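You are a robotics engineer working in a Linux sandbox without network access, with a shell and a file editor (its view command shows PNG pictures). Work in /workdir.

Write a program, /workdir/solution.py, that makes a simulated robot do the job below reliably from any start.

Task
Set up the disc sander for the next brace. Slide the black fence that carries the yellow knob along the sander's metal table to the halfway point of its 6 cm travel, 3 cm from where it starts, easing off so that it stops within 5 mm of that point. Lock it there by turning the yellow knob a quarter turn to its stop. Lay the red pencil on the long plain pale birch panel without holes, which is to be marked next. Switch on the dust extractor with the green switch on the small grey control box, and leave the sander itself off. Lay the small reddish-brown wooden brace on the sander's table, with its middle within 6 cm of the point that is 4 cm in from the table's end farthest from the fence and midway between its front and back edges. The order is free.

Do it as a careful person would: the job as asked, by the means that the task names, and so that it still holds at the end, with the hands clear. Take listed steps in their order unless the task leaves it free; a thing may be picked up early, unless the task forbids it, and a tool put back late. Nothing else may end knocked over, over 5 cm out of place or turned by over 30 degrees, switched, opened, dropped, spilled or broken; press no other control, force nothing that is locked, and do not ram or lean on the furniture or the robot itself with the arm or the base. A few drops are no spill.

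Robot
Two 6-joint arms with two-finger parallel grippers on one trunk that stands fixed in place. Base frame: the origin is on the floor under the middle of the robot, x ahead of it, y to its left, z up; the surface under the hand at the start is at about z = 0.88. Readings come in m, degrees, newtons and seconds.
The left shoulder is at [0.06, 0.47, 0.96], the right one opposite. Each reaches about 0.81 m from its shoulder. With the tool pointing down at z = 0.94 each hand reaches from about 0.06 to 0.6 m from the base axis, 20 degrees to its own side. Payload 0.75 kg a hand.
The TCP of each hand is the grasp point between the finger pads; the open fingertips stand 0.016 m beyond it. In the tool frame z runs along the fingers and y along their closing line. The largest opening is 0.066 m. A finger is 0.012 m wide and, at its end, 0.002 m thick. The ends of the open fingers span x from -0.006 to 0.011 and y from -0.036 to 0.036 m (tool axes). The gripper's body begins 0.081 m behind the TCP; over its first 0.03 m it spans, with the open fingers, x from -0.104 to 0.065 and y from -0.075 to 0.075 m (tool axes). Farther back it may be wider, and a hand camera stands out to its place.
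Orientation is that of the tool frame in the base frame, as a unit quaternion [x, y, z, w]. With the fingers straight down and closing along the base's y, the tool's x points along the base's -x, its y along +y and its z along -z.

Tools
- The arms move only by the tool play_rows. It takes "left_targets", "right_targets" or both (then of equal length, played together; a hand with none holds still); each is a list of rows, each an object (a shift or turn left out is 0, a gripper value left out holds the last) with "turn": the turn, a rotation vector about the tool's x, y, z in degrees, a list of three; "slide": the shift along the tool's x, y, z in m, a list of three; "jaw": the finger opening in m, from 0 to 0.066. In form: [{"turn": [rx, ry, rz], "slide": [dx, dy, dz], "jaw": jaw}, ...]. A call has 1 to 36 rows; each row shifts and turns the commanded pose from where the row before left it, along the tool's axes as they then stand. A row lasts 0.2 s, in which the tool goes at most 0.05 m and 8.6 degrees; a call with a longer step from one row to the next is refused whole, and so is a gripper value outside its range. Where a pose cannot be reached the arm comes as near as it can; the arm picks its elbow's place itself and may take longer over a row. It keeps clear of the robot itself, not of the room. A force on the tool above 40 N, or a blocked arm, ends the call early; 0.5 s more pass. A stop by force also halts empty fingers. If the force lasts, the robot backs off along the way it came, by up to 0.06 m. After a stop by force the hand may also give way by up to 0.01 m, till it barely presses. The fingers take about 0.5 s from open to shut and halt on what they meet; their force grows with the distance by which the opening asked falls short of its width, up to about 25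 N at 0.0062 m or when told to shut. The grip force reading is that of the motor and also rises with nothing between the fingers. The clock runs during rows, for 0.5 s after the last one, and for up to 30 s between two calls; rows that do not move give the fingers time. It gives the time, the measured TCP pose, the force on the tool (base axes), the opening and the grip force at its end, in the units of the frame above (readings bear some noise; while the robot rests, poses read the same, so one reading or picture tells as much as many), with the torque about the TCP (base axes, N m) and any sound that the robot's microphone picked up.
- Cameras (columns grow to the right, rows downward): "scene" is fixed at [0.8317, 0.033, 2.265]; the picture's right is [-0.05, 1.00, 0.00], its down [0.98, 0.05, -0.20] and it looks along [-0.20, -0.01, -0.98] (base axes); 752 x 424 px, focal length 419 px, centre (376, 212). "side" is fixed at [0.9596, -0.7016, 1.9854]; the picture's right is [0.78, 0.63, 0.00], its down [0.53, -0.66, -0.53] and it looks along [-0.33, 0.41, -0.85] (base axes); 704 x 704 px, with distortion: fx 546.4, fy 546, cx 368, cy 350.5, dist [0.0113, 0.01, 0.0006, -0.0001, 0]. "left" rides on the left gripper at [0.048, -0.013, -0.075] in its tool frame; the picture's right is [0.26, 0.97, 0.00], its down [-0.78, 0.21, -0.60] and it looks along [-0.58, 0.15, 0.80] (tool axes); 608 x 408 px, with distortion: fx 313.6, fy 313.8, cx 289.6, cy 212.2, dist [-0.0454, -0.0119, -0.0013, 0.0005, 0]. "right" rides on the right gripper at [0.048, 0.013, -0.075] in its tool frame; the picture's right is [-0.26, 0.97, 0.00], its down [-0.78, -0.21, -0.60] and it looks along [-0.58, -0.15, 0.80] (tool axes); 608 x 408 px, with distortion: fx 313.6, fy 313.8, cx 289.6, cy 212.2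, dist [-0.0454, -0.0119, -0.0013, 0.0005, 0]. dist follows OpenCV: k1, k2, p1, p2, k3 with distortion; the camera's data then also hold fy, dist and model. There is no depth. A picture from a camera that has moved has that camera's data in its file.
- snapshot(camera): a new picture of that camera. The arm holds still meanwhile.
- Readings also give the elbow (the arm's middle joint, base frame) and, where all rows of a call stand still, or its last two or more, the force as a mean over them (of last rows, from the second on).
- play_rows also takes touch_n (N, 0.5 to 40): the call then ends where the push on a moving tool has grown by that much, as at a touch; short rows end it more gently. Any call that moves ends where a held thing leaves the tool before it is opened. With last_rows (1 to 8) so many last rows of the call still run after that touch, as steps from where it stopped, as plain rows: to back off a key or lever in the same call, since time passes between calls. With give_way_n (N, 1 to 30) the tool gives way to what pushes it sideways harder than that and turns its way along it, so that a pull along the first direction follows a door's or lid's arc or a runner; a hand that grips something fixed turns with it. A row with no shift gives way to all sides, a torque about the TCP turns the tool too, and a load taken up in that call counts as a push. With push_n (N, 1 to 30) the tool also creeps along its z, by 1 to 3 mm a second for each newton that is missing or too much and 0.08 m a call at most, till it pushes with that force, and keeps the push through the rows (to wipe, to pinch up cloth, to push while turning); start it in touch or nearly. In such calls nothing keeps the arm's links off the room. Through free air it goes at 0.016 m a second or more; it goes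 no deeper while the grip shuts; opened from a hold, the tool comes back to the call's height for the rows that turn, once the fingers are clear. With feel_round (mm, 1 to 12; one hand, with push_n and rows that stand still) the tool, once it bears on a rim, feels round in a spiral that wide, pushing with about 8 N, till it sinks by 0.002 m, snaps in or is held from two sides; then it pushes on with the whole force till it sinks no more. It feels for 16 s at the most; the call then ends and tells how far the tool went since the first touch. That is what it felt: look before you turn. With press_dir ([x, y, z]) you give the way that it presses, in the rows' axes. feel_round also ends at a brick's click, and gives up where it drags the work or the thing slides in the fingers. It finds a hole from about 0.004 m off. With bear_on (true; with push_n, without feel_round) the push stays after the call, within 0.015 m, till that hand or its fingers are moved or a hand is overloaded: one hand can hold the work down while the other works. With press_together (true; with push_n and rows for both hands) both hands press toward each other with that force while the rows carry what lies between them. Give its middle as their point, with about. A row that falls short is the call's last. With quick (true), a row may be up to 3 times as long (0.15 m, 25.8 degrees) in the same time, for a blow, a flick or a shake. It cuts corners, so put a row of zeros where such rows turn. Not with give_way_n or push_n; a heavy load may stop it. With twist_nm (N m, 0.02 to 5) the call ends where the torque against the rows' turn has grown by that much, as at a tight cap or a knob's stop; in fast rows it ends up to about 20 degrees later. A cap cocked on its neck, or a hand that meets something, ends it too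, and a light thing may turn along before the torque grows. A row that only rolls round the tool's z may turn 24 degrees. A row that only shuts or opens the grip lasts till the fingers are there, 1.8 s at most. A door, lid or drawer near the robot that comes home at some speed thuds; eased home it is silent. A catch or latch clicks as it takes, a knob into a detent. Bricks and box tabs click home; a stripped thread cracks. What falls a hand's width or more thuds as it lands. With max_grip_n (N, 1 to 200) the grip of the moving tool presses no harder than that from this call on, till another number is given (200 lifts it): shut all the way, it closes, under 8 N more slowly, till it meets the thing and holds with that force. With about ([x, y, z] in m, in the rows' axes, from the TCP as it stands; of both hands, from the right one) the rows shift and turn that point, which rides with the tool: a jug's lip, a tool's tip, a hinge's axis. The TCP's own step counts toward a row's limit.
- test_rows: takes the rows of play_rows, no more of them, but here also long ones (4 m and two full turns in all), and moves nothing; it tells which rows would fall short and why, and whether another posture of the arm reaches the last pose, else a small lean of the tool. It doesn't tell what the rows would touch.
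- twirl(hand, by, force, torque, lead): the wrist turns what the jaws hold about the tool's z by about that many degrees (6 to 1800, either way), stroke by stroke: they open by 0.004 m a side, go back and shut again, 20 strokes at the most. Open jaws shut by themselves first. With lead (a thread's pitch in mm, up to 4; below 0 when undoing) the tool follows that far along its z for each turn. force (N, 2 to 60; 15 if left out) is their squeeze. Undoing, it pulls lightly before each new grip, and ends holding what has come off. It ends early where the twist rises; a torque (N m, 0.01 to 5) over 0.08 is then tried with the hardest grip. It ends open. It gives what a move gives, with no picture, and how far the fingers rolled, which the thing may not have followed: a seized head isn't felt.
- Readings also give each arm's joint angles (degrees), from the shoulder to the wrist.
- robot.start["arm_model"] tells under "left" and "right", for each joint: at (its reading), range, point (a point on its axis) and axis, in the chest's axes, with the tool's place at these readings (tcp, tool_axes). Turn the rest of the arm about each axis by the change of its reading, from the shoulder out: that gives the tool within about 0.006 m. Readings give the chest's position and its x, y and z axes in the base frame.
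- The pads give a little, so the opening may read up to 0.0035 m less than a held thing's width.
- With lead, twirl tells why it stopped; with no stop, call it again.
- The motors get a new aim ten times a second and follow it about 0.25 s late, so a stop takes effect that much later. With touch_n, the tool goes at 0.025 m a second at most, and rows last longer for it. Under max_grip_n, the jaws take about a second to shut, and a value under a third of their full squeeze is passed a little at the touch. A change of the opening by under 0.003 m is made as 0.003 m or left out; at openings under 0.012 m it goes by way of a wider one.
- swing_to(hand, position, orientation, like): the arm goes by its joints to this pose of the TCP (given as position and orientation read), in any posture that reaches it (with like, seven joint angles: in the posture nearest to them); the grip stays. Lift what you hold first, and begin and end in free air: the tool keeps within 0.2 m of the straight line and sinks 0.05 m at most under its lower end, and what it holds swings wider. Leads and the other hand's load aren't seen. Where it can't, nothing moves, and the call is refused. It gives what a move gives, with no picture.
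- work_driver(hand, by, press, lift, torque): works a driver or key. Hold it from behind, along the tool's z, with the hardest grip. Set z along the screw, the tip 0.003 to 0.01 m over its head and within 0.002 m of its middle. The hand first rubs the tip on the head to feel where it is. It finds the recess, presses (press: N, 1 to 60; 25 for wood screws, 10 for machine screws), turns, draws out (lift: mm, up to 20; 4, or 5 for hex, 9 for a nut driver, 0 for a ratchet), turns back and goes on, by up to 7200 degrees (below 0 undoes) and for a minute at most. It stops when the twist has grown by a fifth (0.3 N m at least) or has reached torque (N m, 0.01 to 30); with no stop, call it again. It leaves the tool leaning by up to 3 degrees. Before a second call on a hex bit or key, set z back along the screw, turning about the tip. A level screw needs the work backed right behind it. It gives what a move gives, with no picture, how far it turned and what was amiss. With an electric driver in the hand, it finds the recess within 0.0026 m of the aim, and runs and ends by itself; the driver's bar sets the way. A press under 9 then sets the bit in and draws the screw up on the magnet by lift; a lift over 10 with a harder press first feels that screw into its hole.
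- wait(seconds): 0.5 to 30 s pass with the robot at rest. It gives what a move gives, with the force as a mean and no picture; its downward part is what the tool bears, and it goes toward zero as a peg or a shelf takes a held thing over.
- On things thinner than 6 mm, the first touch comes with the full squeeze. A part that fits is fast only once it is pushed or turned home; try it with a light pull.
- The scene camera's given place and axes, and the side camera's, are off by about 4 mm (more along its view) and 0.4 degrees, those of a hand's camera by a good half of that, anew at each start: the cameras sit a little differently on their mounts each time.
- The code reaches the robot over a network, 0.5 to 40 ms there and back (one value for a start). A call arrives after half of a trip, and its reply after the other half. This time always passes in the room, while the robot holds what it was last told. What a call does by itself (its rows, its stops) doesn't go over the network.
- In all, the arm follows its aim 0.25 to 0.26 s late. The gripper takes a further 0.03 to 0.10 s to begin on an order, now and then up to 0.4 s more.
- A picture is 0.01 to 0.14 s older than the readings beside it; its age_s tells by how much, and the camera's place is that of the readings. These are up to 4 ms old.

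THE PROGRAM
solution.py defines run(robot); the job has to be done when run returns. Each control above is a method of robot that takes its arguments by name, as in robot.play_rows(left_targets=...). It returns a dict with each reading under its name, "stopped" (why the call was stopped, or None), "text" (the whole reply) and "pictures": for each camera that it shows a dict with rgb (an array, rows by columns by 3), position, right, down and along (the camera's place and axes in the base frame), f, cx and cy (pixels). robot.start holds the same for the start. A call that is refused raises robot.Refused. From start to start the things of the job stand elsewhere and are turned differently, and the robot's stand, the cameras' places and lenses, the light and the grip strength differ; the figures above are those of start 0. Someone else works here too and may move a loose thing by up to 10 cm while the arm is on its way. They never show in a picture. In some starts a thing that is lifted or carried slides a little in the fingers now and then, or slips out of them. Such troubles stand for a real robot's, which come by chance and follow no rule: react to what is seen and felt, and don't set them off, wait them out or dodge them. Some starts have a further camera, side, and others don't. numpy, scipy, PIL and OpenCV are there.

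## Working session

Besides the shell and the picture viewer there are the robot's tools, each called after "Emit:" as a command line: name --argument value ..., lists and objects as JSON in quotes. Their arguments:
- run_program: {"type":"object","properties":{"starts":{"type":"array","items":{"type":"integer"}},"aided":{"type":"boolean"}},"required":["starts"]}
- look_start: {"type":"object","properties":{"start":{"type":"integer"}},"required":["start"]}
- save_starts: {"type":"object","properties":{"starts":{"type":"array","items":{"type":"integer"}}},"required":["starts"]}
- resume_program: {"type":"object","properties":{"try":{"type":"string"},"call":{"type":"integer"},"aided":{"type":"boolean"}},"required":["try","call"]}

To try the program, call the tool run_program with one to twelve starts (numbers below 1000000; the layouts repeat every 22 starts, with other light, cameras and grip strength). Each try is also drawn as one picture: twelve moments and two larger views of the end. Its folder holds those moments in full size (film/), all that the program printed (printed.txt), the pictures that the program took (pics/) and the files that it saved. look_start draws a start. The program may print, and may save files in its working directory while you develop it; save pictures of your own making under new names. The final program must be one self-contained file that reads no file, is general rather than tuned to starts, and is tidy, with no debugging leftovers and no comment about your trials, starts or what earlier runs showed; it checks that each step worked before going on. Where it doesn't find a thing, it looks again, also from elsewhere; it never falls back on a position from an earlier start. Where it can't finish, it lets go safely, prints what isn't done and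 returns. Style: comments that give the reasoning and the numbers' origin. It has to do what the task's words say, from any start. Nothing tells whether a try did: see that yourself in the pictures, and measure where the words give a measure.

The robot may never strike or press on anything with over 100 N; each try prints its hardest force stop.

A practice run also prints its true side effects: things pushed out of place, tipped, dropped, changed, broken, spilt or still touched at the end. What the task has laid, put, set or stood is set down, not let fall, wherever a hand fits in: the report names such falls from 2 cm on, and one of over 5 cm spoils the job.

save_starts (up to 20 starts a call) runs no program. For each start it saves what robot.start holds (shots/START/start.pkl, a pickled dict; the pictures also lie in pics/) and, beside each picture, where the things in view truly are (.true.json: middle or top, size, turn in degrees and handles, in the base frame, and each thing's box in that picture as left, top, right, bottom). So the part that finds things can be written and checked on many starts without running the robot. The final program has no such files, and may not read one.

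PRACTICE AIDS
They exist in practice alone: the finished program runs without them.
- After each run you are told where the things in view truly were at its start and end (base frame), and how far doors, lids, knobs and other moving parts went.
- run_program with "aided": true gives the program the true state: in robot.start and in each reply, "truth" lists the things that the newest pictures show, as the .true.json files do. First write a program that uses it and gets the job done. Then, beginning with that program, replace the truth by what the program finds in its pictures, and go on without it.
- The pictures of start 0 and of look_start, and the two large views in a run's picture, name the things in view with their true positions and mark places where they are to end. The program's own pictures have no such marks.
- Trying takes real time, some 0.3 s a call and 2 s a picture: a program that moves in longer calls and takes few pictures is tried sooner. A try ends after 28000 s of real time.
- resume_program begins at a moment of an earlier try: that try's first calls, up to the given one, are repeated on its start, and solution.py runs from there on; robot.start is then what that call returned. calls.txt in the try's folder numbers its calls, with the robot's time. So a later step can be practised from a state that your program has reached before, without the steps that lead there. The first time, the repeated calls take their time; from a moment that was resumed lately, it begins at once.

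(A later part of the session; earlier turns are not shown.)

```bash
cd /workdir/dev; ls; wc -l src/*.py; cat build.sh; cat src/p1.py src/p2.py
```

```text
anchor.py
build.sh
common.py
dims.py
dims2.py
dims3.py
e1.py
e2.py
e3.py
e4.py
errfit.py
exp1.py
exp_drop.py
exp_drop2.py
exp_knob.py
exp_sweep.py
fing.py
knobs.py
lib0.py
lib1.py
main.py
map.pkl
old_main.py
ortho.py
replay.py
sfm.py
sfm_005_start0.pkl
show.sh
src
stats.py
sub.py
summ.py
t_box.py
t_box2.py
t_boxedges.py
t_col.py
t_comp.py
t_crop.py
t_hand.py
t_lever.py
t_looks.py
t_margin.py
t_plan.py
t_route.py
t_scene.py
t_scores.py
t_show.py
t_stance.py
t_still.py
t_sweep.py
t_turns.py
tail.py
vis.py
  138 src/p1.py
  139 src/p2.py
  299 src/p3.py
  175 src/p4.py
  295 src/p5.py
  317 src/p6.py
  448 src/p7.py
 1811 total
#!/bin/bash
# build.sh [tail]  -> dev/main.py (clean) and solution.py (with an optional development tail)
cd /workdir/dev; cat src/p*.py > main.py
if [ -n "$1" ]; then cat main.py "$@" > ../solution.py; fi
"""Set up the disc sander: fence, lock, brace, pencil and dust extractor.

The scene camera tells roughly where things are. The arms' readings are degrees off, so
the hand cameras do the rest: edge models of the things are fitted to their pictures,
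and one Kalman filter learns the things' places and the arms' errors together. Every
step is checked in a new picture and done again if it didn't take.

Lengths are in metres and angles in degrees. A pose is a 4 x 4 matrix. The things' sizes
are the task's, or else their build as measured in close pictures; no place is assumed.
"""
import copy
import functools
import itertools

import cv2
import numpy as np
from numpy.linalg import inv, norm
from scipy.ndimage import gaussian_filter1d, maximum_filter1d
from scipy.spatial.transform import Rotation

BENCH = 0.88        # the bench top's height, from the robot's description
ALOFT = 0.98        # what is higher than this lies on the sander's table, not on the bench
TIP = 0.016         # the fingertips stand this far beyond the TCP
WIDE_OPEN = 0.066
EMPTY = 0.002       # a smaller opening holds nothing; the thinnest thing, the pencil, reads 4 mm or more


class Failed(Exception):
    """A step can't be carried out as planned."""


# ------------------------------------------------------------------------------ geometry

def unit(v):
    v = np.asarray(v, float)
    return v / np.maximum(norm(v, axis=-1, keepdims=True), 1e-12)


def pose(at=(0, 0, 0), turn=(0, 0, 0)):
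    T = np.eye(4)
    T[:3, :3] = cv2.Rodrigues(np.radians(np.asarray(turn, float)))[0]
    T[:3, 3] = at
    return T


def level(x, y, z, yaw):
    return pose((x, y, z), (0, 0, yaw))


def tool_pose(at, heading, tilt, roll=0.0):
    """Fingers pointing down, swung by tilt toward the heading, then rolled about themselves."""
    return level(*at, heading) @ pose(turn=(0, 180 - tilt, 0)) @ pose(turn=(0, 0, roll))


def apply(T, points):
    return np.asarray(points, float) @ T[:3, :3].T + T[:3, 3]


def turn_of(T):
    return Rotation.from_matrix(T[:3, :3]).as_rotvec(degrees=True)


def pose_miss(target, T):
    """The shift, and the turn in radians, that take T to the target."""
    return np.r_[(target - T)[:3, 3], np.radians(turn_of(target @ inv(T)))]


def between(A, B, share):
    T = A @ pose(turn=share * turn_of(inv(A) @ B))
    T[:3, 3] += share * (B - A)[:3, 3]
    return T


def moved(T, shift):
    return pose(shift) @ T


def wrap(angle, period=360):
    return (angle + period / 2) % period - period / 2


def lattice(*axes):
    """All combinations of the values along each axis, one to a row."""
    return np.stack(np.meshgrid(*axes, indexing='ij'), -1).reshape(-1, len(axes)).astype(float)


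def spread(reach, count):
    return np.linspace(-reach, reach, count)


def first(items):
    return items[0]


class Box:
    def __init__(self, centre, half):
        self.centre, self.half = np.array(centre, float), np.array(half, float)

    def corners(self):
        return self.centre + self.half * lattice((-1, 1), (-1, 1), (-1, 1))

    def distance(self, points):
        """Distance of the points from the box, negative inside it."""
        out = np.abs(points - self.centre) - self.half
        return norm(np.maximum(out, 0), axis=-1) + np.minimum(out.max(-1), 0)

    def hides(self, eye, points):
        ray = points - eye
        ray = np.where(np.abs(ray) < 1e-9, 1e-9, ray)
        a, b = (self.centre - self.half - eye) / ray, (self.centre + self.half - eye) / ray
        enter, leave = np.minimum(a, b).max(1), np.maximum(a, b).min(1)
        return (enter < leave) & (enter > 0) & (enter < 0.99)

    def edges(self, eye, spacing, colour=None, radius=0.0):
        """The edges seen from the eye; with a colour, only the outline. Radius rounds them."""
        half, axes, rows = self.half - radius, np.eye(3), []
        for k, si, sj in itertools.product(range(3), (-1, 1), (-1, 1)):
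            i, j = (k + 1) % 3, (k + 2) % 3
            corner = si * axes[i] + sj * axes[j]
            mid = self.centre + corner * half
            faces = int(si * (eye - mid)[i] > 0) + int(sj * (eye - mid)[j] > 0)
            if half[k] > 0.001 and (faces == 1 or (faces == 2 and colour is None)):
                out = unit(np.cross(axes[k], eye - mid))
                out *= np.sign(out @ corner)
                mid, along = mid + radius * out, half[k] * axes[k]
                rows.append(edge(mid - along, mid + along, spacing, out, colour))
        return np.vstack(rows)


def edge(a, b, spacing, outward=(0, 0, 0), colour=None):
    """Points along an edge. Each row: place, direction, outward side, colour of the inner side."""
    a, b = np.asarray(a, float), np.asarray(b, float)
    count = max(1, round(norm(b - a) / spacing))
    rest = np.r_[unit(b - a), outward, np.zeros(3) if colour is None else colour]
    share = (np.arange(count)[:, None] + 0.5) / count
    return np.hstack([a + share * (b - a), np.tile(rest, (count, 1))])


# ------------------------------------------------------------------------------ pictures

# Weights on the logarithms of red, green and blue. In differences between neighbouring
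# spots, brightness and colour cast drop out.
YELLOW = np.array([0.5, 0.5, -1.0])
RED = np.array([1.0, -1.0, 0.0])
GREEN = np.array([-0.7, 1.0, -0.3])
TEAL = np.array([-1.0, 0.5, 0.5])
DARK = np.full(3, -1 / 3)
BROWN = 2 * RED + 0.5 * DARK
ANY_COLOUR = np.zeros(3)


def sample(image, pixels):
    """The image's values at these pixels; zero outside it."""
    flat = np.clip(pixels, -9, 9999).astype(np.float32).reshape(-1, 2)
    rows = np.resize(flat, (len(flat) // 1024 + 1, 1024, 2))    # remap wants a small 2-D grid
    values = cv2.remap(image, rows, None, cv2.INTER_LINEAR).reshape(-1, *image.shape[2:])
    return values[:len(flat)].reshape(pixels.shape[:-1] + image.shape[2:])


class View:
    """A picture, its lens, and which of its pixels are clear of the robot."""

    def __init__(self, picture):
        self.rgb = cv2.GaussianBlur(np.asarray(picture['rgb'], np.float32), (0, 0), 0.6)
        self.log = np.log(self.rgb + 10)        # the offset keeps grain in black from counting
        self.clear = np.ones(self.rgb.shape[:2], np.float32)
        self.focal = np.array([picture['f'], picture.get('fy', picture['f'])])
        self.centre = np.array([picture['cx'], picture['cy']])
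        self.dist = np.array(picture.get('dist', np.zeros(5)), float)
        axes = np.array([picture['right'], picture['down'], picture['along']]).T
        self.given_pose = pose(picture['position'], turn_of(axes))

    def camera(self, state):
        return self.given_pose

    def pixels(self, points):
        """Pixels of points in the camera's frame, by OpenCV's lens model."""
        k1, k2, p1, p2, k3 = self.dist
        z = np.maximum(points[..., 2], 0.002)
        x, y = points[..., 0] / z, points[..., 1] / z
        r = np.minimum(x * x + y * y, 2.0)      # past the picture's corners the model folds back
        gain = 1 + r * (k1 + r * (k2 + r * k3))
        u = x * gain + 2 * p1 * x * y + p2 * (r + 2 * x * x)
        v = y * gain + 2 * p2 * x * y + p1 * (r + 2 * y * y)
        return np.stack([u, v], -1) * self.focal + self.centre

    def without(self, *solids):
        """The mask of clear pixels, less what these sets of corners (camera frame) cover."""
        mask = self.clear.copy()
        for corners in solids:
            if corners[:, 2].min() > 0:
                hull = cv2.convexHull(self.pixels(corners).round().astype(np.int32))
                cv2.fillConvexPoly(mask, hull, 0)
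        return mask

    def edge_strength(self, mask, pixels, normals, colours, reach):
        """Relative contrast at half-pixel steps along each normal, reach pixels either way."""
        steps = np.arange(-reach - 1, reach + 1.01, 0.5)
        grid = pixels[:, None] + steps[:, None] * normals[:, None]
        along = normals[:, None, ::-1] * (1, -1)
        rgb = np.mean([sample(self.rgb, grid + s * along) for s in range(-2, 3)], 0)
        step = (rgb[:, :-4] - rgb[:, 4:]) / (gaussian_filter1d(rgb, 6, axis=1)[:, 2:-2] + 20)
        coloured = np.maximum(np.einsum('ntc,nc->nt', step, colours), 0)
        strength = np.where(colours.any(1)[:, None], coloured, np.sqrt((step ** 2).mean(2)))
        clear = sample(mask, grid) > 0.99
        return steps[2:-2], strength * (clear[:, :-4] & clear[:, 4:])


def edge_peaks(steps, strength):
    """Sub-pixel places of the contrast peaks, and from 0 to 1 how surely each is an edge."""
    peak = (strength == maximum_filter1d(strength, 7, axis=1)) & (strength > 0.04)  # over grain
    left, right = np.roll(strength, 1, 1), np.roll(strength, -1, 1)
    peak &= (left > 0) & (right > 0)
    peak[:, [0, -1]] = False
    shift = 0.25 * (left - right) / np.minimum(left + right - 2 * strength, -1e-6)
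    return steps + np.clip(shift, -0.25, 0.25), peak * strength / (strength + 0.12)


def search(view, state, thing, mask, centre, reach, yaws, avoid=()):
    """Try the thing at all places within reach of the centre, but for those to avoid; best (score, x, y, yaw)."""
    to_camera = inv(view.camera(state))
    probes = thing.probes(state)
    ends = np.cumsum([len(group) for group in probes])
    points = apply(thing.lean(state), np.vstack(probes))

    def colours_at(places, yaw, spots):
        spots = apply(level(0, 0, thing.height(state), yaw), spots)
        pixels = view.pixels(apply(to_camera, np.pad(places, ((0, 0), (0, 1)))[:, None] + spots))
        return np.where(sample(mask, pixels)[..., None] > 0.99, sample(view.log, pixels), np.nan)

    def ranked(places, angles):
        """Rows of (score, x, y, yaw), best first."""
        scores = [thing.score(*np.split(colours_at(places, yaw, points), ends[:-1], 1)) for yaw in angles]
        scores = np.nan_to_num(scores, nan=-9)
        return np.c_[scores.max(0), places, angles[scores.argmax(0)]][np.argsort(-scores.max(0))]

    # Only the places where the thing's key point has most of its colour are worth trying.
    places = centre + lattice(*[np.arange(-r, r, thing.grain) for r in np.broadcast_to(reach, 2)])
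    ring = thing.surround * unit([(1, 0, 0), (1, 1, 0), (0, 1, 0), (-1, 1, 0)])
    tint = colours_at(places, 0, np.vstack([(0, 0, 0), ring, -ring])) @ thing.tint
    hint = np.nan_to_num(tint[:, :1] - np.fmax(tint[:, 1:5], tint[:, 5:]), nan=-9).max(1)
    for place in avoid:
        hint[norm(places - place, axis=1) < 0.06] = -99
    rows, finds = ranked(places[np.argsort(-hint)[:4000]], yaws), []
    # On the coarse grid a thin thing can lose to a chance match, so several places are refined.
    while len(rows) and len(finds) < 4:
        best = rows[0]
        rows = rows[norm(rows[:, 1:3] - best[1:3], axis=1) > 0.03]
        best = ranked(best[1:3] + lattice(*[spread(2 * thing.grain, 7)] * 2), yaws)[0]
        for step in (thing.grain, thing.grain / 3):
            best = ranked(best[1:3] + lattice(*[spread(2 * step, 7)] * 2), best[3] + spread(800 * step, 7))[0]
        finds.append(best)
    return max(finds, key=first)


def average(values):
    """Mean over a group of probes (axis 1) that are in view; NaN where none is."""
    seen = np.isfinite(values)
    return np.where(seen.any(1), np.where(seen, values, 0).sum(1) / np.maximum(seen.sum(1), 1), np.nan)


def median(values):
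    """Like average, but a few odd probes don't sway it."""
    middle = np.isfinite(values).sum(1, keepdims=True) // 2
    return np.take_along_axis(np.sort(values, 1), middle, 1)[:, 0]      # NaN sorts last


def tinge(colours):
    """How far from grey these colours are, beyond the 0.25 that a camera's colour cast can explain."""
    return np.maximum(np.hypot(colours @ RED, colours @ YELLOW) - 0.25, 0)


def vote(contrast, enough):
    """From -1 to 1, how well a row of probes shows a contrast; hidden ones count for nothing."""
    return np.nan_to_num(np.clip(contrast / enough, -1, 1)).mean(1)
```

```bash
cd /workdir/dev; cat src/p3.py src/p4.py
```

```text
# -------------------------------------------------------------------------------- things
# A thing's state is x, y, z and yaw of its frame, then the positions of its moving parts.
# It is found by the colours at a few probes, and measured by its edges.

class Thing:
    grain = 0.003           # step of the search, about a pixel of the scene camera
    yaws = np.arange(-90, 90, 4.0)
    solids = ()             # boxes that the hand must keep clear of
    marks = np.zeros((1, 3))
    loose = False

    def first_state(self):
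        """Its state and the state's deviation before it has been seen."""
        return (0, 0, BENCH + self.above_bench, 0), (1, 1, 0.001, 90)

    def key_points(self, state):
        """What a picture of it should show."""
        return apply(self.frame(state), self.body.corners())

    def frame(self, state):
        return level(*state[self.name][:4]) @ self.lean(state)

    def lean(self, state):
        return np.eye(4)

    def height(self, state):
        return state[self.name][2]

    def frames(self, state):
        """The pose of each part."""
        return [self.frame(state)]

    def settings(self, state):
        """Other positions that its moving parts may be in, each with its deviation."""
        return []

    def blinds(self):
        """Boxes (part, box) that hide edges of the other parts."""
        return []


class Loose(Thing):
    """A long thing that lies about. Its state ends with its slope, for when one end has come to lie on something."""
    loose = True

    def first_state(self):
        mean, sigma = super().first_state()
        return (*mean, 0), (*sigma, 0.1)

    def lean(self, state):
        slope = state[self.name][4]
        rise = self.solids[0].half[0] * abs(np.sin(np.radians(slope)))      # the other end stays down
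        return pose((0, 0, rise), (0, slope, 0))

    def settings(self, state):
        return [([0], [0.1])] + [([slope], [7]) for slope in (-30, -15, 15, 30)]

    def outline(self):
        return lattice(*map(spread, self.solids[0].half, (7, 2, 2)))


class Pencil(Loose):
    """Its frame lies in the middle of the red paint, which is 137 mm long and 7.5 mm thick."""
    name, above_bench, tint, surround, sure = 'pencil', 0.004, -GREEN, 0.012, 0.1
    body = Box((0, 0, 0), (0.0685, 0.00375, 0.00375))
    solids = (Box((0, 0, 0), (0.093, 0.004, 0.004)),)
    marks = lattice((-0.06, 0.06), [0], [0])
    # It is so thin that the fingertips go down to the bench, and lean little. Where it lies
    # close beside something, the hand comes down off-centre, so that one finger fits between.
    opening, tip_height, tilts = 0.028, 0.0, (0, 10, -10, 20, -20, 35)
    grip_places = lattice(spread(0.03, 5), spread(0.007, 3))

    def probes(self, state):
        along = np.r_[spread(0.066, 15), -0.105, -0.075, 0.075, 0.105]
        return [lattice(along, [side], [0]) for side in (0, -0.011, 0.011)]

    def score(self, middle, left, right):
        # A line that is redder than both its sides, and that ends where the paint does.
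        # Redness is taken as lack of green, which also holds where the gloss shines white.
        ridge = middle @ self.tint - np.fmax(left @ self.tint, right @ self.tint)
        unlike = vote(np.abs((left - right) @ DARK), 1.5) + np.abs(vote((left - right) @ YELLOW, 0.6))
        return (vote(ridge[:, :15], 0.15) + 0.3 * vote(ridge[:, :15], 1) - unlike
                - 0.3 * vote(np.maximum(ridge[:, 15:], 0), 0.3))

    def edges(self, eyes, state):
        sides = self.body.edges(eyes[0], 0.004, RED, self.body.half[1])
        ends = [edge((x, -0.0015, 0.002), (x, 0.0015, 0.002), 0.001, (x, 0, 0), RED) for x in (-0.0685, 0.0685)]
        return [np.vstack([sides, *ends])]


class Brace(Loose):
    name, above_bench, tint, surround, sure = 'brace', 0.015, BROWN, 0.04, 0.5
    grain = 0.004
    body = Box((0, 0, 0), (0.06, 0.015, 0.015))
    solids = (body,)
    marks = lattice((-0.05, 0.05), [0], [0])
    # The sander's table is reached only with a leaning hand, so the brace is taken with that lean.
    opening, tip_height, tilts = 0.052, 0.008, range(0, 46, 5)
    grip_places = lattice(spread(0.015, 3), [0])

    def probes(self, state):
        along = spread(0.052, 7)
        return [lattice(along, (-0.008, 0.008), [0.015]), lattice(along, [-0.033], [0]), lattice(along, [0.033], [0]),
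                lattice([-0.076], spread(0.008, 3), [0]), lattice([0.076], spread(0.008, 3), [0])]

    def score(self, top, *around):
        # Evenly reddish-brown, unlike what lies on each of its four sides.
        inside = average(top @ BROWN)[:, None]
        redness = average(top @ RED)[:, None]       # all that tells it from something black
        outside = [vote(np.maximum(inside - side @ BROWN, 3 * (redness - side @ RED)), 0.4) for side in around]
        border = average(np.concatenate(around, 1) @ RED)[:, None]
        uneven = average(np.abs(top @ BROWN - inside))
        sides = around[0] - around[1]
        unlike = vote(np.abs(sides @ DARK), 2) + np.abs(vote(sides @ YELLOW, 2))
        return (np.mean(outside, 0) * np.isfinite(top[..., 0]).mean(1) - uneven - unlike
                + 0.5 * (vote(top @ RED - border, 0.12) - 1))

    def edges(self, eyes, state):
        # On the bench it is the redder wood, though in the sander's shadow not the darker.
        # On the sander, or leaning on it, it is seen against black, grey and brown.
        on_bench = self.frame(state)[2, 3] < BENCH + 0.027
        return [self.body.edges(eyes[0], 0.004, 3 * RED if on_bench else ANY_COLOUR)]


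class Panel(Thing):
    """The birch panel's near end: 196 mm wide, 9 mm thick. Its frame is on the top, 60 mm in."""
    name, above_bench, tint, surround, sure = 'panel', 0.009, -YELLOW, 0.125, 0.3
    grain = 0.006
    yaws = np.arange(-60, 61, 4.0)              # it runs away from the robot
    body = Box((0, 0, -0.0045), (0.06, 0.098, 0.0045))
    marks = lattice([-0.06], (-0.09, 0.09), [0])

    def probes(self, state):
        across, along = spread(0.085, 7), spread(0.048, 5)
        return [lattice((-0.03, 0, 0.03, 0.05), across, [0]),
                lattice([-0.051], across, [0]), lattice([-0.072], across, [-0.009]),
                lattice(along, [0.089], [0]), lattice(along, [0.110], [-0.009]),
                lattice(along, [-0.089], [0]), lattice(along, [-0.110], [-0.009])]

    def score(self, top, *borders):
        # Plain and less yellow than the bench beyond its end and both sides, yet no darker.
        pale = [vote((outer - inner) @ YELLOW, 0.1) for inner, outer in zip(borders[::2], borders[1::2])]
        top = np.concatenate([top, *borders[::2]], 1)
        uneven = average(norm(top - average(top)[:, None], axis=2))
        darker = average(top @ DARK) - average(np.concatenate(borders[1::2], 1) @ DARK)
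        return 0.7 * np.mean(pale, 0) + 0.3 * np.min(pale, 0) - uneven - np.maximum(darker - 0.2, 0)

    def edges(self, eyes, state):
        corner = np.array([-0.06, 0.098, 0])
        rows = [edge(corner * (1, -1, 1), corner, 0.006, (-1, 0, 0), -YELLOW - 0.5 * DARK)]
        rows += [edge((-0.06, y, 0), (0.07, y, 0), 0.006, (0, y, 0), -YELLOW - 0.5 * DARK) for y in (-0.098, 0.098)]
        return [np.vstack(rows)]


class ControlBox(Thing):
    """Its frame is the lever's pivot, on the top. The lever tips 22 degrees either way."""
    name, above_bench, tint, surround, sure = 'control box', 0.06, GREEN, 0.03, 0.4
    yaws = np.arange(-44, 45, 4.0)              # it faces the robot
    OFF, ON = 22, -22                           # OFF leans away from the front
    case = Box((0, 0, -0.03), (0.040, 0.055, 0.030))
    lever = Box((0, 0, 0.021), (0.004, 0.004, 0.0135))
    solids = (case,)

    def first_state(self):
        mean, sigma = super().first_state()
        return (*mean, self.OFF), (*sigma, 3)

    def key_points(self, state):
        base, lever = self.frames(state)
        return np.vstack([apply(base, self.case.corners()[1::2]), apply(lever, self.lever.corners())])

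    def frames(self, state):
        base = self.frame(state)
        return [base, base @ pose(turn=(0, state[self.name][4], 0))]

    def probes(self, state):
        lever = apply(pose(turn=(0, state[self.name][4], 0)), lattice([0], [0], (0.018, 0.024, 0.03)))
        rim = np.vstack([lattice((-1, 1), spread(0.7, 4), [0]), lattice(spread(0.7, 4), (-1, 1), [0])])
        return [lever, rim * (0.031, 0.046, 0), rim * (0.049, 0.064, 0)]

    def score(self, lever, top, around):
        # The lever is darker than the top, and greener than it is red or blue, unlike knob and sander.
        # The sander may hide a corner of the top, hence the median.
        grey = median(top)[:, None]
        green = ((lever - grey) @ np.array([-RED, (0, 1, -1), 0.5 * DARK]).T).min(2)
        outline = vote(norm(top - around, axis=2), 0.3) - vote(norm(top - grey, axis=2), 0.5)
        dim = np.maximum(grey[:, 0] @ DARK + np.log(110), 0)        # light grey is over 100 of 255
        return vote(green, 0.12) + 0.3 * vote(green, 0.5) + 0.5 * outline - tinge(grey[:, 0]) - dim - 0.4

    def edges(self, eyes, state):
        # The top's rounded rim is about as bright as the bench, but much less yellow.
        rim = self.case.edges(eyes[0], 0.006, -3 * YELLOW, 0.003)
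        sides = self.lever.edges(eyes[1], 0.002, GREEN, 0.004)
        sides[:, :3] += sides[:, 6:9] * 0.08 * (sides[:, 2:3] - 0.021)      # it widens toward its head
        return [rim[rim[:, 2] > -0.004], sides]

    def settings(self, state):
        return [([lean], [6]) for lean in (self.OFF, self.ON)]

    def blinds(self):
        return [(1, self.lever)]


class Sander(Thing):
    """Its frame is the knob's wing at the fence's start: x toward the disc, y to the left.

    The state goes on with the fence's travel (along -y) and the knob's turn (clockwise).
    """
    name, above_bench, tint, surround, sure = 'sander', 0.22, YELLOW, 0.02, 0.5
    yaws = np.arange(-44, 45, 3.0)              # its table faces the robot
    table = Box((0.0105, -0.0797, -0.043), (0.0503, 0.100, 0.005))
    fence = Box((0.0151, 0, -0.0267), (0.0347, 0.0058, 0.0105))
    wing = Box((0, 0, 0), (0.015, 0.004, 0.0068))
    disc = Box((0.065, -0.079, 0.005), (0.001, 0.078, 0.043))
    housing = Box((0.09, -0.079, -0.03), (0.03, 0.087, 0.087))
    solids = (table, housing,
              Box((0.17, -0.079, -0.01), (0.09, 0.07, 0.07)),           # motor
              Box((0.135, -0.079, 0.075), (0.03, 0.025, 0.03)),         # its own switch
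              Box((0.12, -0.079, -0.185), (0.175, 0.137, 0.035)),       # boards and foot
              Box((0.125, -0.075, -0.1), (0.165, 0.115, 0.055)))        # all that is under the table

    def first_state(self):
        # The fence's travel is counted from where it is found, so it starts at nought for sure.
        mean, sigma = super().first_state()
        return (*mean, 0, 0), (*sigma, 0.0002, 2)

    def key_points(self, state):
        base, fence, knob = self.frames(state)
        return np.vstack([apply(base, self.table.corners()[1::2]), apply(fence, self.fence.corners()[1::2]),
                          apply(knob, self.wing.corners())])

    def frames(self, state):
        base, (travel, turn) = self.frame(state), state[self.name][4:]
        fence = base @ pose((0, -travel, 0))
        return [base, fence, fence @ pose(turn=(0, 0, -turn))]

    def probes(self, state):
        travel, turn = state[self.name][4:]
        knob = apply(level(0, -travel, 0, -turn), lattice(spread(0.009, 3), [0], [0.003]))
        arc = np.radians(spread(60, 7))
        housing = np.c_[np.full(7, 0.085), -0.079 + 0.083 * np.sin(arc), -0.03 + 0.083 * np.cos(arc)]
        motor = lattice((0.18, 0.22), (-0.119, -0.079, -0.039), [0.025])
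        table = lattice((-0.03, -0.01), (-0.17, -0.13, -0.09), [-0.038])
        return [knob, np.vstack([housing, motor]), table]

    def score(self, knob, body, table):
        grey = average(table)[:, None]
        return (vote((knob - grey) @ YELLOW, 0.4) + 0.3 * vote((knob - grey) @ YELLOW, 2)
                + vote((body - grey) @ TEAL, 0.2) - tinge(grey[:, 0]) - 1)

    def edges(self, eyes, state):
        top = self.table.centre + (0, 0, 0.005)
        rows = [edge(top + (x, -0.1, 0), top + (x, 0.1, 0), 0.008) for x in (-0.0503, -0.0353, -0.0183, -0.0033)]
        rows += [edge(top + (-0.0503, y, 0), top + (0.0503, y, 0), 0.004) for y in (-0.1, 0.1)]
        disc = top + (0.0542, 0, 0.008)
        if eyes[0][0] < disc[0]:
            rim = [np.array([0, np.sin(a), np.cos(a)]) for a in np.radians(spread(85, 41))]
            rows += [edge(disc + 0.075 * a, disc + 0.075 * b, 1, a, 2 * RED) for a, b in zip(rim, rim[1:])]
        return [np.vstack(rows), self.fence.edges(eyes[1], 0.003, DARK, 0.0015),
                self.wing.edges(eyes[2], 0.0015, YELLOW, 0.0024)]

    def settings(self, state):
        return [((state[self.name][4], turn), (0.008, 12)) for turn in (0, 30, 60, 90)]

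    def blinds(self):
        return [(1, self.fence), (2, self.wing)]


class Held(Thing):
    """A thing in the fingers. Its state is how far it has slid between them, and tipped."""
    name = 'held'

    def __init__(self, view, thing, grip):
        self.view, self.edges, self.grip = view, thing.edges, grip

    def frames(self, state):
        *slide, tip = state[self.name]
        return [self.view.tool(state) @ pose(slide) @ inv(self.grip) @ pose(turn=(0, tip, 0))]


class Fingers(Thing):
    """The wide open fingers' outline. It tells how the hand's camera sits on its mount."""

    def __init__(self, view):
        self.name, self.view = None, view

    def frames(self, state):
        return [self.view.tool(state)]

    def edges(self, eyes, state):
        rows = []
        for side in (-1, 1):
            outline = np.array([(15.2, 47.9, -15.5), (10, 32.2, 14.5), (-1.3, 33, 14.5), (-6.4, 33, -15.5)])
            outline *= (0.001, 0.001 * side, 0.001)
            for a, b, out in zip(outline, outline[1:], ((1, 0, 0), (0, -side, 1), (-1, -side, 0))):
                rows.append(edge(a + 0.1 * (b - a), b - 0.1 * (b - a), norm(b - a) / 20, out, DARK))
        return [np.vstack(rows)]


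# ------------------------------------------------------------------------- what is known

class Belief:
    """Kalman filter over named blocks of numbers: the things' states and the arms' errors."""

    def __init__(self):
        self.mean, self.cov, self.slots = np.zeros(0), np.zeros((0, 0)), {}
        self.random = np.random.default_rng(0)
        self.reset('play', np.zeros(6), np.ones(6))

    def __getitem__(self, name):
        return self.mean[self.slots[name]]

    def __contains__(self, name):
        return name in self.slots

    def reset(self, name, mean, sigma, first=0):
        """Set a block's numbers from the first one on, and forget what was known about them."""
        if name not in self.slots:
            self.slots[name] = len(self.mean) + np.arange(len(mean))
            self.mean, self.cov = np.pad(self.mean, (0, len(mean))), np.pad(self.cov, (0, len(mean)))
        i = self.slots[name][first:first + len(mean)]
        self.mean[i] = mean
        self.cov[i] = self.cov[:, i] = 0
        self.cov[i, i] = np.square(sigma)

    def loosen(self, name, sigma):
        i = self.slots[name][:len(sigma)]
        self.cov[i, i] += np.square(sigma)

    def copy(self):
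        other = copy.copy(self)
        other.mean, other.cov, other.slots = self.mean.copy(), self.cov.copy(), self.slots.copy()
        return other


class Fit:
    """The most likely state after one picture of a hand, given the belief before it.

    The unknowns u are whitened: the state is mean + root @ u, with u standard normal.
    """
    NOISE = 2.0     # pixels; more than an edge's own noise, as errors along one edge go together

    def __init__(self, belief, view, thing, mask, found=None):
        belief = belief.copy()
        self.belief, self.view, self.thing, self.mask = belief, view, thing, mask
        # No two pictures fit one model of the arm exactly, so each gets a little play of its own.
        belief.reset('play', np.zeros(6), [0.0004] * 3 + [0.15] * 3)
        self.names = [name for name in (view.arm.name, 'play', thing.name) if name]
        self.slots = np.concatenate([belief.slots[name] for name in self.names])
        self.root = np.linalg.cholesky(belief.cov[np.ix_(self.slots, self.slots)])
        self.u, self.cov = np.zeros(len(self.slots)), np.eye(len(self.slots))
        self.support = np.zeros(len(thing.frames(belief)))
        if found is not None:
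            self.start_at(found)
        for _ in range(2):
            if not self.sweep():
                return
        for width in (3, 2, 1.5, 1.2):
            self.refine(width)

    def state(self, u):
        values = self.belief.mean.copy()
        values[self.slots] += self.root @ u
        return {name: values[self.belief.slots[name]] for name in self.names}

    def parts(self, u):
        """The pose of each part in the camera's frame."""
        state = self.state(u)
        to_camera = inv(self.view.camera(state))
        return [to_camera @ frame for frame in self.thing.frames(state)]

    def project(self, points, u):
        return np.vstack([self.view.pixels(apply(T, p)) for T, p in zip(self.parts(u), points)])

    def slopes(self, points):
        """How the points' pixels move with each unknown."""
        pixels = self.project(points, self.u)
        steps = 0.001 * np.eye(len(self.u))
        return pixels, np.stack([self.project(points, self.u + step) - pixels for step in steps], -1) / 0.001

    def start_at(self, found):
        """Move the thing's marks to where the search saw them, which is good to about 3 mm."""
        seen = apply(inv(self.view.camera(self.belief)) @ found, self.thing.marks)
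        noise = 0.003 * self.view.focal[0] / seen[:, 2].mean()
        for _ in range(3):
            pixels, J = self.slopes([self.thing.marks])
            J, miss = J.reshape(-1, len(self.u)) / noise, (self.view.pixels(seen) - pixels).ravel() / noise
            self.cov = inv(np.eye(len(self.u)) + J.T @ J)
            self.u = self.cov @ J.T @ (miss + J @ self.u)

    def measure(self, reach=None):
        """For each edge point in view: its part, its scale along the edge, its slopes and the contrast across it."""
        parts = self.parts(self.u)
        groups = self.thing.edges([inv(T)[:3, 3] for T in parts], self.belief)
        rows, part = np.vstack(groups), np.repeat(np.arange(len(groups)), [len(g) for g in groups])
        pixels, J = self.slopes([g[:, :3] for g in groups])
        along = self.project([g[:, :3] + 1e-4 * g[:, 3:6] for g in groups], self.u) - pixels
        outward = self.project([g[:, :3] + 1e-4 * g[:, 6:9] for g in groups], self.u) - pixels
        normals = unit(along)[:, ::-1] * (1, -1)
        normals *= np.where((normals * outward).sum(1) < 0, -1, 1)[:, None]
        seen = sample(self.mask, pixels) > 0.99
        points = np.vstack([apply(T, g[:, :3]) for T, g in zip(parts, groups)])
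        for k, box in self.thing.blinds():
            back = inv(parts[k])
            seen &= (part == k) | ~box.hides(back[:3, 3], apply(back, points))
        if seen.sum() < 10:
            return None
        J = np.einsum('nd,ndu->nu', normals, J)[seen]
        if reach is None:
            reach = int(np.clip(4 * np.sqrt(np.einsum('nu,uv,nv->n', J, self.cov, J).max()), 8, 70))
        self.pixels = pixels[seen]
        return (part[seen], norm(along[seen], axis=1), J,
                *self.view.edge_strength(self.mask, pixels[seen], normals[seen], rows[seen, 9:], reach))

    def sweep(self):
        """Find the best of the many ways to match the edges, by sampling ever more narrowly."""
        measured = self.measure()
        if measured is None:
            return False
        *_, J, steps, strength = measured
        strength = strength / (strength + 0.12)
        root = np.linalg.cholesky(self.cov)
        basis = root @ np.linalg.svd(J @ root, full_matrices=False)[2][:8].T    # all that shows
        mean, cov = np.zeros(basis.shape[1]), 1.5 * np.eye(basis.shape[1])
        rows = np.arange(len(J))
        for _ in range(8):
            tries = self.belief.random.multivariate_normal(mean, cov, 1500)
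            shift = tries @ (J @ basis).T
            blurred = gaussian_filter1d(strength, max(1.0, 0.4 * shift.std(0).mean()), axis=1)
            index = np.clip(np.rint(2 * (shift - steps[0])).astype(int), 0, len(steps) - 1)
            score = blurred[rows, index].sum(1) - 0.25 * ((self.u + tries @ basis.T) ** 2).sum(1)
            best = tries[np.argsort(-score)[:60]]
            mean, cov = best.mean(0), 0.8 * np.cov(best.T) + 0.2 * cov
        self.u = self.u + basis @ mean
        self.cov = 0.25 * self.cov
        return True

    def refine(self, width):
        """One Gauss-Newton step toward the edges within about this many pixels."""
        measured = self.measure(8)
        if measured is None:
            self.support[:] = 0
            return
        part, scale, J, steps, strength = measured
        places, sure = edge_peaks(steps, strength)
        votes = sure ** 2 * np.exp(-0.5 * (places / width) ** 2)
        total = votes.sum(1)
        miss, self.hits = (votes * places).sum(1) / (total + 1e-9), total / (total + 0.05)
        weight = self.hits / self.NOISE ** 2
        self.cov = inv(np.eye(len(self.u)) + J.T @ (J * weight[:, None]))
        self.u = self.cov @ J.T @ (weight * (miss + J @ self.u))
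        # The share of each part's edges that the picture shows. A few points alone don't count,
        # and neither do the many of an edge that is seen end on.
        self.support[:] = 0
        for k in np.unique(part):
            own = part == k
            self.support[k] = np.average(self.hits[own], weights=scale[own]) * min(own.sum() / 15, 1)

    def quality(self):
        """Edges that are really there count for a fit, an unlikely state against it."""
        return 0.5 * (self.support.mean() + self.support.min()) - 0.003 * self.u @ self.u

    def update(self, belief):
        gain = self.belief.cov[:, self.slots] @ inv(self.root).T
        belief.mean = self.belief.mean + gain @ self.u
        belief.cov = self.belief.cov - gain @ (np.eye(len(self.u)) - self.cov) @ gain.T
        belief.reset('play', np.zeros(6), np.ones(6))


def better(fit, rivals):
    """A rival has to beat the fit by more than the quality varies by chance."""
    return max([fit, *rivals], key=lambda other: other.quality() - 0.06 * (other is not fit))
```

```bash
cd /workdir/dev; cat src/p5.py
```

```text
# ---------------------------------------------------------------------------------- arms

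JOINTS = [0, 1, 3, 4, 5, 6]     # the third of the seven readings belongs to no joint


def finger_corners(gap, side, margin=0.0):
    """A finger is a wedge: thin at its tip, 42 mm thick at its root 65 mm behind the TCP."""
    tip = lattice((-0.002 - margin, 0.011 + margin), (-margin, 0.003 + margin), [TIP + margin])
    root = lattice((-0.015 - margin, 0.026 + margin), (-margin, 0.042 + margin), [-0.065])
    return (np.vstack([tip, root]) + (0, gap / 2, 0)) * (1, side, 1)


class HandView(View):
    """A picture of a hand's camera, whose true pose depends on the arm's errors."""

    def __init__(self, picture, arm, gap):
        super().__init__(picture)
        self.arm = arm
        tool = self.given_pose @ inv(arm.mount)
        self.joints = arm.chain.solve(tool, arm.chain.guess(tool))
        to_camera = inv(self.camera(arm.belief)) @ self.tool(arm.belief)
        self.clear = self.without(*[apply(to_camera, finger_corners(gap, side, 0.001)) for side in (-1, 1)])

    def tool(self, state):
        play = state['play']
        return self.arm.true_pose(self.joints, state) @ pose(play[:3], play[3:])

    def camera(self, state):
        error = state[self.arm.name]
        return self.tool(state) @ self.arm.mount @ pose(error[9:12], error[12:15])


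class Chain:
    """An arm's kinematics, from the robot's own model."""

    def __init__(self, start, name):
        model = start['arm_model'][name]
        chest = pose(start['chest position'], turn_of(np.array(start['chest axes']).T))
        self.rest, self.range = np.array(model['at'])[JOINTS], np.array(model['range'])[JOINTS]
        self.axes = unit(np.array(model['axis'])[JOINTS]) @ chest[:3, :3].T
        self.points = apply(chest, np.array(model['point'])[JOINTS])
        self.tool = chest @ pose(model['tcp'], turn_of(np.array(model['tool_axes']).T))
        self.shoulder, elbow, wrist = self.points[[1, 2, 4]]
        self.span = norm(elbow - self.shoulder) + norm(wrist - elbow)
        self.wrist = apply(inv(self.tool), wrist)       # in the tool's frame

    def links(self, joints):
        """How far each link is from where it rests."""
        T, links = np.eye(4), []
        for axis, point, angle in zip(self.axes, self.points, joints - self.rest):
            step = pose(turn=axis * angle)
            step[:3, 3] = point - step[:3, :3] @ point
            T = T @ step
            links.append(T)
        return np.array(links)

    def pose(self, joints):
        return self.links(joints)[-1] @ self.tool

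    def pose_and_slopes(self, joints):
        """The tool's pose, and its shift and turn for each radian of each joint."""
        links = self.links(joints)
        T = links[-1] @ self.tool
        axes = np.einsum('jab,jb->ja', links[:, :3, :3], self.axes)
        points = np.einsum('jab,jb->ja', links[:, :3, :3], self.points) + links[:, :3, 3]
        return T, np.hstack([np.cross(axes, T[:3, 3] - points), axes]).T

    def guess(self, target):
        """The resting posture, with the waist and the roll turned toward a pose."""
        joints = self.rest.copy()
        x, y, _ = apply(target, self.wrist) - self.shoulder
        joints[0] = np.degrees(np.arctan2(y, x)) * self.axes[0, 2]
        R = inv(self.pose(joints)) @ target
        roll = np.degrees(np.arctan2(R[1, 0] - R[0, 1], R[0, 0] + R[1, 1]))
        joints[5] += roll * (self.axes[5] @ self.tool[:3, 2])
        return joints

    def solve(self, target, joints):
        """The joints for a pose, by Newton steps from the given ones; None if there are none."""
        joints = np.array(joints, float)
        for _ in range(40):
            T, J = self.pose_and_slopes(joints)
            miss = pose_miss(target, T)
            if np.abs(miss).max() < 1e-6:
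                return joints
            step = np.linalg.solve(J.T @ J + 1e-6 * np.eye(6), J.T @ miss)
            joints += np.degrees(step) * min(1, 0.4 / np.abs(step).max())
        return None


class Arm:
    # Its errors: six joint offsets, a shift of the whole arm, and the camera's shift and turn
    # on its mount. Their sizes follow the description: some millimetres, 2 to 6 degrees in all.
    ERRORS = np.r_[1.5, 1.5, 1.5, 3, 2.5, 2.5, [0.007] * 3, [0.003] * 3, [0.3] * 3]

    def __init__(self, robot, name, belief):
        self.robot, self.name, self.belief = robot, name, belief
        self.chain, self.reply = Chain(robot.start, name), robot.start
        self.mount = inv(self.read_pose()) @ View(robot.start['pictures'][name]).given_pose
        self.command = self.home = self.joints()
        self.anchored = True        # whether the command kept here is surely the robot's own
        self.way = np.ones(6)       # which way each joint last turned
        self.calibrate_mount()

    def calibrate_mount(self):
        """Begin with no knowledge of the errors but what the first picture of the fingers gives."""
        self.belief.reset(self.name, np.zeros(15), self.ERRORS)
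        view = HandView(self.robot.start['pictures'][self.name], self, WIDE_OPEN)
        fit = max((Fit(self.belief, view, Fingers(view), np.ones_like(view.clear)) for _ in range(3)), key=Fit.quality)
        if fit.quality() > 0.5:
            fit.update(self.belief)
        self.lens = HandView(self.robot.start['pictures'][self.name], self, WIDE_OPEN)
        self.open_view = cv2.GaussianBlur(self.lens.clear, (0, 0), 12, borderType=cv2.BORDER_CONSTANT)

    def reading(self, what):
        return self.reply[f'{self.name}_{what}']

    def gap(self):
        return self.reading('finger_gap')

    def read_pose(self):
        return pose(self.reading('position'), Rotation.from_quat(self.reading('orientation')).as_rotvec(degrees=True))

    def joints(self):
        """The pose is read more finely than the joints' angles, so they are taken from it."""
        coarse = np.array(self.reading('joint angles'))[JOINTS]
        fine = self.chain.solve(self.read_pose(), coarse)
        return coarse if fine is None else fine

    def true_pose(self, joints, state):
        error = state[self.name]
        return moved(self.chain.pose(joints + error[:6]), error[6:9])

    def tool(self):
        return self.true_pose(self.joints(), self.belief)

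    def reach(self, target, near=None, spare=0.01):
        """The joints that truly put the tool there; None unless that leaves some reach to spare."""
        chain, error = self.chain, self.belief[self.name]
        target = moved(target, -error[6:9])
        if norm(apply(target, chain.wrist) - chain.shoulder) > chain.span - spare:
            return None
        joints = chain.solve(target, chain.guess(target) if near is None else near + error[:6])
        if joints is None:
            return None
        joints -= error[:6]
        margin = min(2 + 300 * spare, 6)
        inside = (joints > chain.range[:, 0] + margin) & (joints < chain.range[:, 1] - margin)
        # With a nearly straight wrist the forearm would spin round for the least move.
        return joints if inside.all() and joints[4] > 15 else None

    def sight(self, tool, points):
        """From 0 to 1, how well the camera would see these points from a pose, jaws wide open."""
        pixels = self.lens.pixels(apply(inv(tool @ self.mount @ pose(self.belief[self.name][9:12])), points))
        return sample(self.open_view, pixels).mean()

    def snapshot(self):
        return HandView(self.robot.snapshot(camera=self.name)['pictures'][self.name], self, self.gap())

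    def trail(self, joints, way):
        """How far a joint stays behind its command, through friction, when turning this way.

        Measured on free moves, and taken a little short so as never to overshoot. Lifting,
        the shoulder trails by far the most, in proportion to the lever of the arm's weight.
        """
        trail = np.array([0.12, 0.2, 0.24, 0.28, 0.32, 0.24]) * way
        if way[1] < 0:
            trail[1] = -6.5 * norm((self.chain.pose(joints)[:3, 3] - self.chain.shoulder)[:2]) ** 2
        return trail

    def send(self, commands, jaw=None):
        """Play joint commands as rows, cut to a row's limits of 0.05 m and 8.6 degrees."""
        rows, last = [], self.chain.pose(self.command)
        for target in map(self.chain.pose, commands):
            step = inv(last) @ target
            count = int(max(norm(step[:3, 3]) / 0.045, norm(turn_of(step)) / 8)) + 1
            for left in range(count, 0, -1):
                step = inv(last) @ between(last, target, 1 / left)
                rows.append({'slide': step[:3, 3].tolist(), 'turn': turn_of(step).tolist()})
                last = last @ step
        if jaw is not None:
            rows[0]['jaw'] = float(jaw)
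        for row in range(0, len(rows), 36):
            self.reply = self.robot.play_rows(**{f'{self.name}_targets': rows[row:row + 36]})
            # After a stop the robot goes on from where the arm is; after falling short, from about there.
            if self.reply['stopped'] or 'out of reach' in self.reply['text']:
                self.command, self.anchored = self.joints(), bool(self.reply['stopped'])
                if self.reply['stopped'] or len(rows) > 1:
                    raise Failed(f"the {self.name} arm was stopped: {self.reply['stopped'] or 'out of reach'}")
                return
        self.command = commands[-1]

    def anchor(self, joints):
        """Rows only add to the robot's commanded pose, which can't be read. This sets it outright."""
        T = self.chain.pose(joints)
        self.reply = self.robot.swing_to(hand=self.name, position=T[:3, 3].tolist(), like=np.insert(joints, 2, 0).tolist(),
                                         orientation=Rotation.from_matrix(T[:3, :3]).as_quat().tolist())
        self.command, self.anchored = self.joints() if self.reply['stopped'] else joints, True

    def follow(self, path, jaw=None):
        """Go through these joint angles, one to a row, leading each joint by what it trails."""
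        commands, last = [], self.joints()
        # The errors change with the posture, so the farther the arm goes the less they are known.
        distance = norm((self.chain.pose(path[-1]) - self.chain.pose(last))[:3, 3])
        self.belief.loosen(self.name, np.sqrt(distance) * np.r_[[0.3] * 6, [0.002] * 3, [0] * 6])
        for joints in path:
            turning = np.abs(joints - last) > 0.05
            self.way = np.where(turning, np.sign(joints - last), self.way)
            last = np.where(turning, joints, last)
            commands.append(joints + self.trail(joints, self.way))
        self.send(commands, jaw)

    def settle(self, target, within, tries=4):
        """Nudge the tool until it is this near the target.

        To turn the shoulder back, its command would have to cross 2 degrees of friction,
        which it doesn't do finely. So the other joints make up for it then.
        """
        weights = np.r_[1, 1, 1, [0.1] * 3]     # a degree of turn counts like 2 mm
        for _ in range(tries):
            joints, miss = self.joints(), pose_miss(target, self.tool())
            if norm(miss[:3]) < within:
                return
            J = self.chain.pose_and_slopes(joints)[1] * weights[:, None]
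            for _ in range(2):
                step = np.degrees(np.linalg.solve(J.T @ J + 2e-3 * np.eye(6), J.T @ (weights * miss)))
                if step[1] * self.way[1] >= 0:
                    break
                J[:, 1] = 0
            way = np.where(np.abs(step) > 0.05, np.sign(step), self.way)
            step = np.clip(step, -1, 1) + 0.5 * (self.trail(joints, way) - self.trail(joints, self.way))
            self.way = way
            self.send([self.command + step / 2, self.command + step])

    def line(self, target, step):
        """Joint angles along the straight way to a pose, easing in and out."""
        start, joints, path = self.tool(), self.joints(), []
        count = int(max(norm((target - start)[:3, 3]), 0.003 * norm(turn_of(inv(start) @ target))) / step) + 2
        for share in eased(count):
            joints = self.reach(between(start, target, share), joints, spare=0.001)
            if joints is None:
                raise Failed(f'the {self.name} arm cannot go straight there')
            path.append(joints)
        return path

    def move(self, target, step=0.012, jaw=None, within=None):
        """Move straight, by about `step` a row; with within, go on until the tool is that near."""
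        self.follow(self.line(target, step), jaw)
        if within:
            self.settle(target, within)
            if norm((target - self.tool())[:3, 3]) > within + 0.006:
                raise Failed(f'the {self.name} hand does not get to its place')

    def swing(self, goal, step=0.03, jaw=None):
        """Turn all joints evenly to the goal."""
        now = self.joints()
        length = norm((self.chain.pose(goal) - self.chain.pose(now))[:3, 3])
        count = int(max(length, 0.005 * np.abs(goal - now).max()) / step) + 2
        self.follow([now + share * (goal - now) for share in eased(count)], jaw)
        if not self.anchored or np.abs(self.joints() - goal).max() > 3:     # friction leaves half of that
            self.anchor(goal)

    def nudge(self, shift):
        """Add a small shift of the tool to the command, at about 5 mm a second."""
        step = np.degrees(np.linalg.solve(self.chain.pose_and_slopes(self.joints())[1], np.r_[shift, 0, 0, 0]))
        self.send([self.command + share * step for share in eased(int(norm(shift) / 0.001) + 2)])

    def draw(self, shift):
        """Add a shift to the command with the shoulder still; the tool tips about its y instead.

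        Near full reach the shoulder's friction alone reads as 25 N, of the 40 N that stop the arm.
        """
        start, joints, commands = self.joints(), self.joints(), []
        for share in np.diff(eased(8), prepend=0):
            T, J = self.chain.pose_and_slopes(joints)
            J = np.vstack([J[:3], T[:3, [0, 2]].T @ J[3:]]) * (1, 0, 1, 1, 1, 1)
            joints += np.degrees(np.linalg.lstsq(J, np.r_[share * shift, 0, 0], rcond=None)[0])
            commands.append(self.command + joints - start)
        self.send(commands)

    def roll(self, angle):
        """Turn the last joint alone, at about 20 degrees a second."""
        self.send([self.command + (0, 0, 0, 0, 0, share * angle) for share in eased(int(abs(angle) / 4) + 2)])

    def grip(self, width):
        self.send([self.command], width)
        return self.gap()


def eased(count):
    """Shares of the way, in count steps that start and end slowly."""
    share = np.arange(1, count + 1) / count
    return share - 0.8 * np.sin(2 * np.pi * share) / (2 * np.pi)
```

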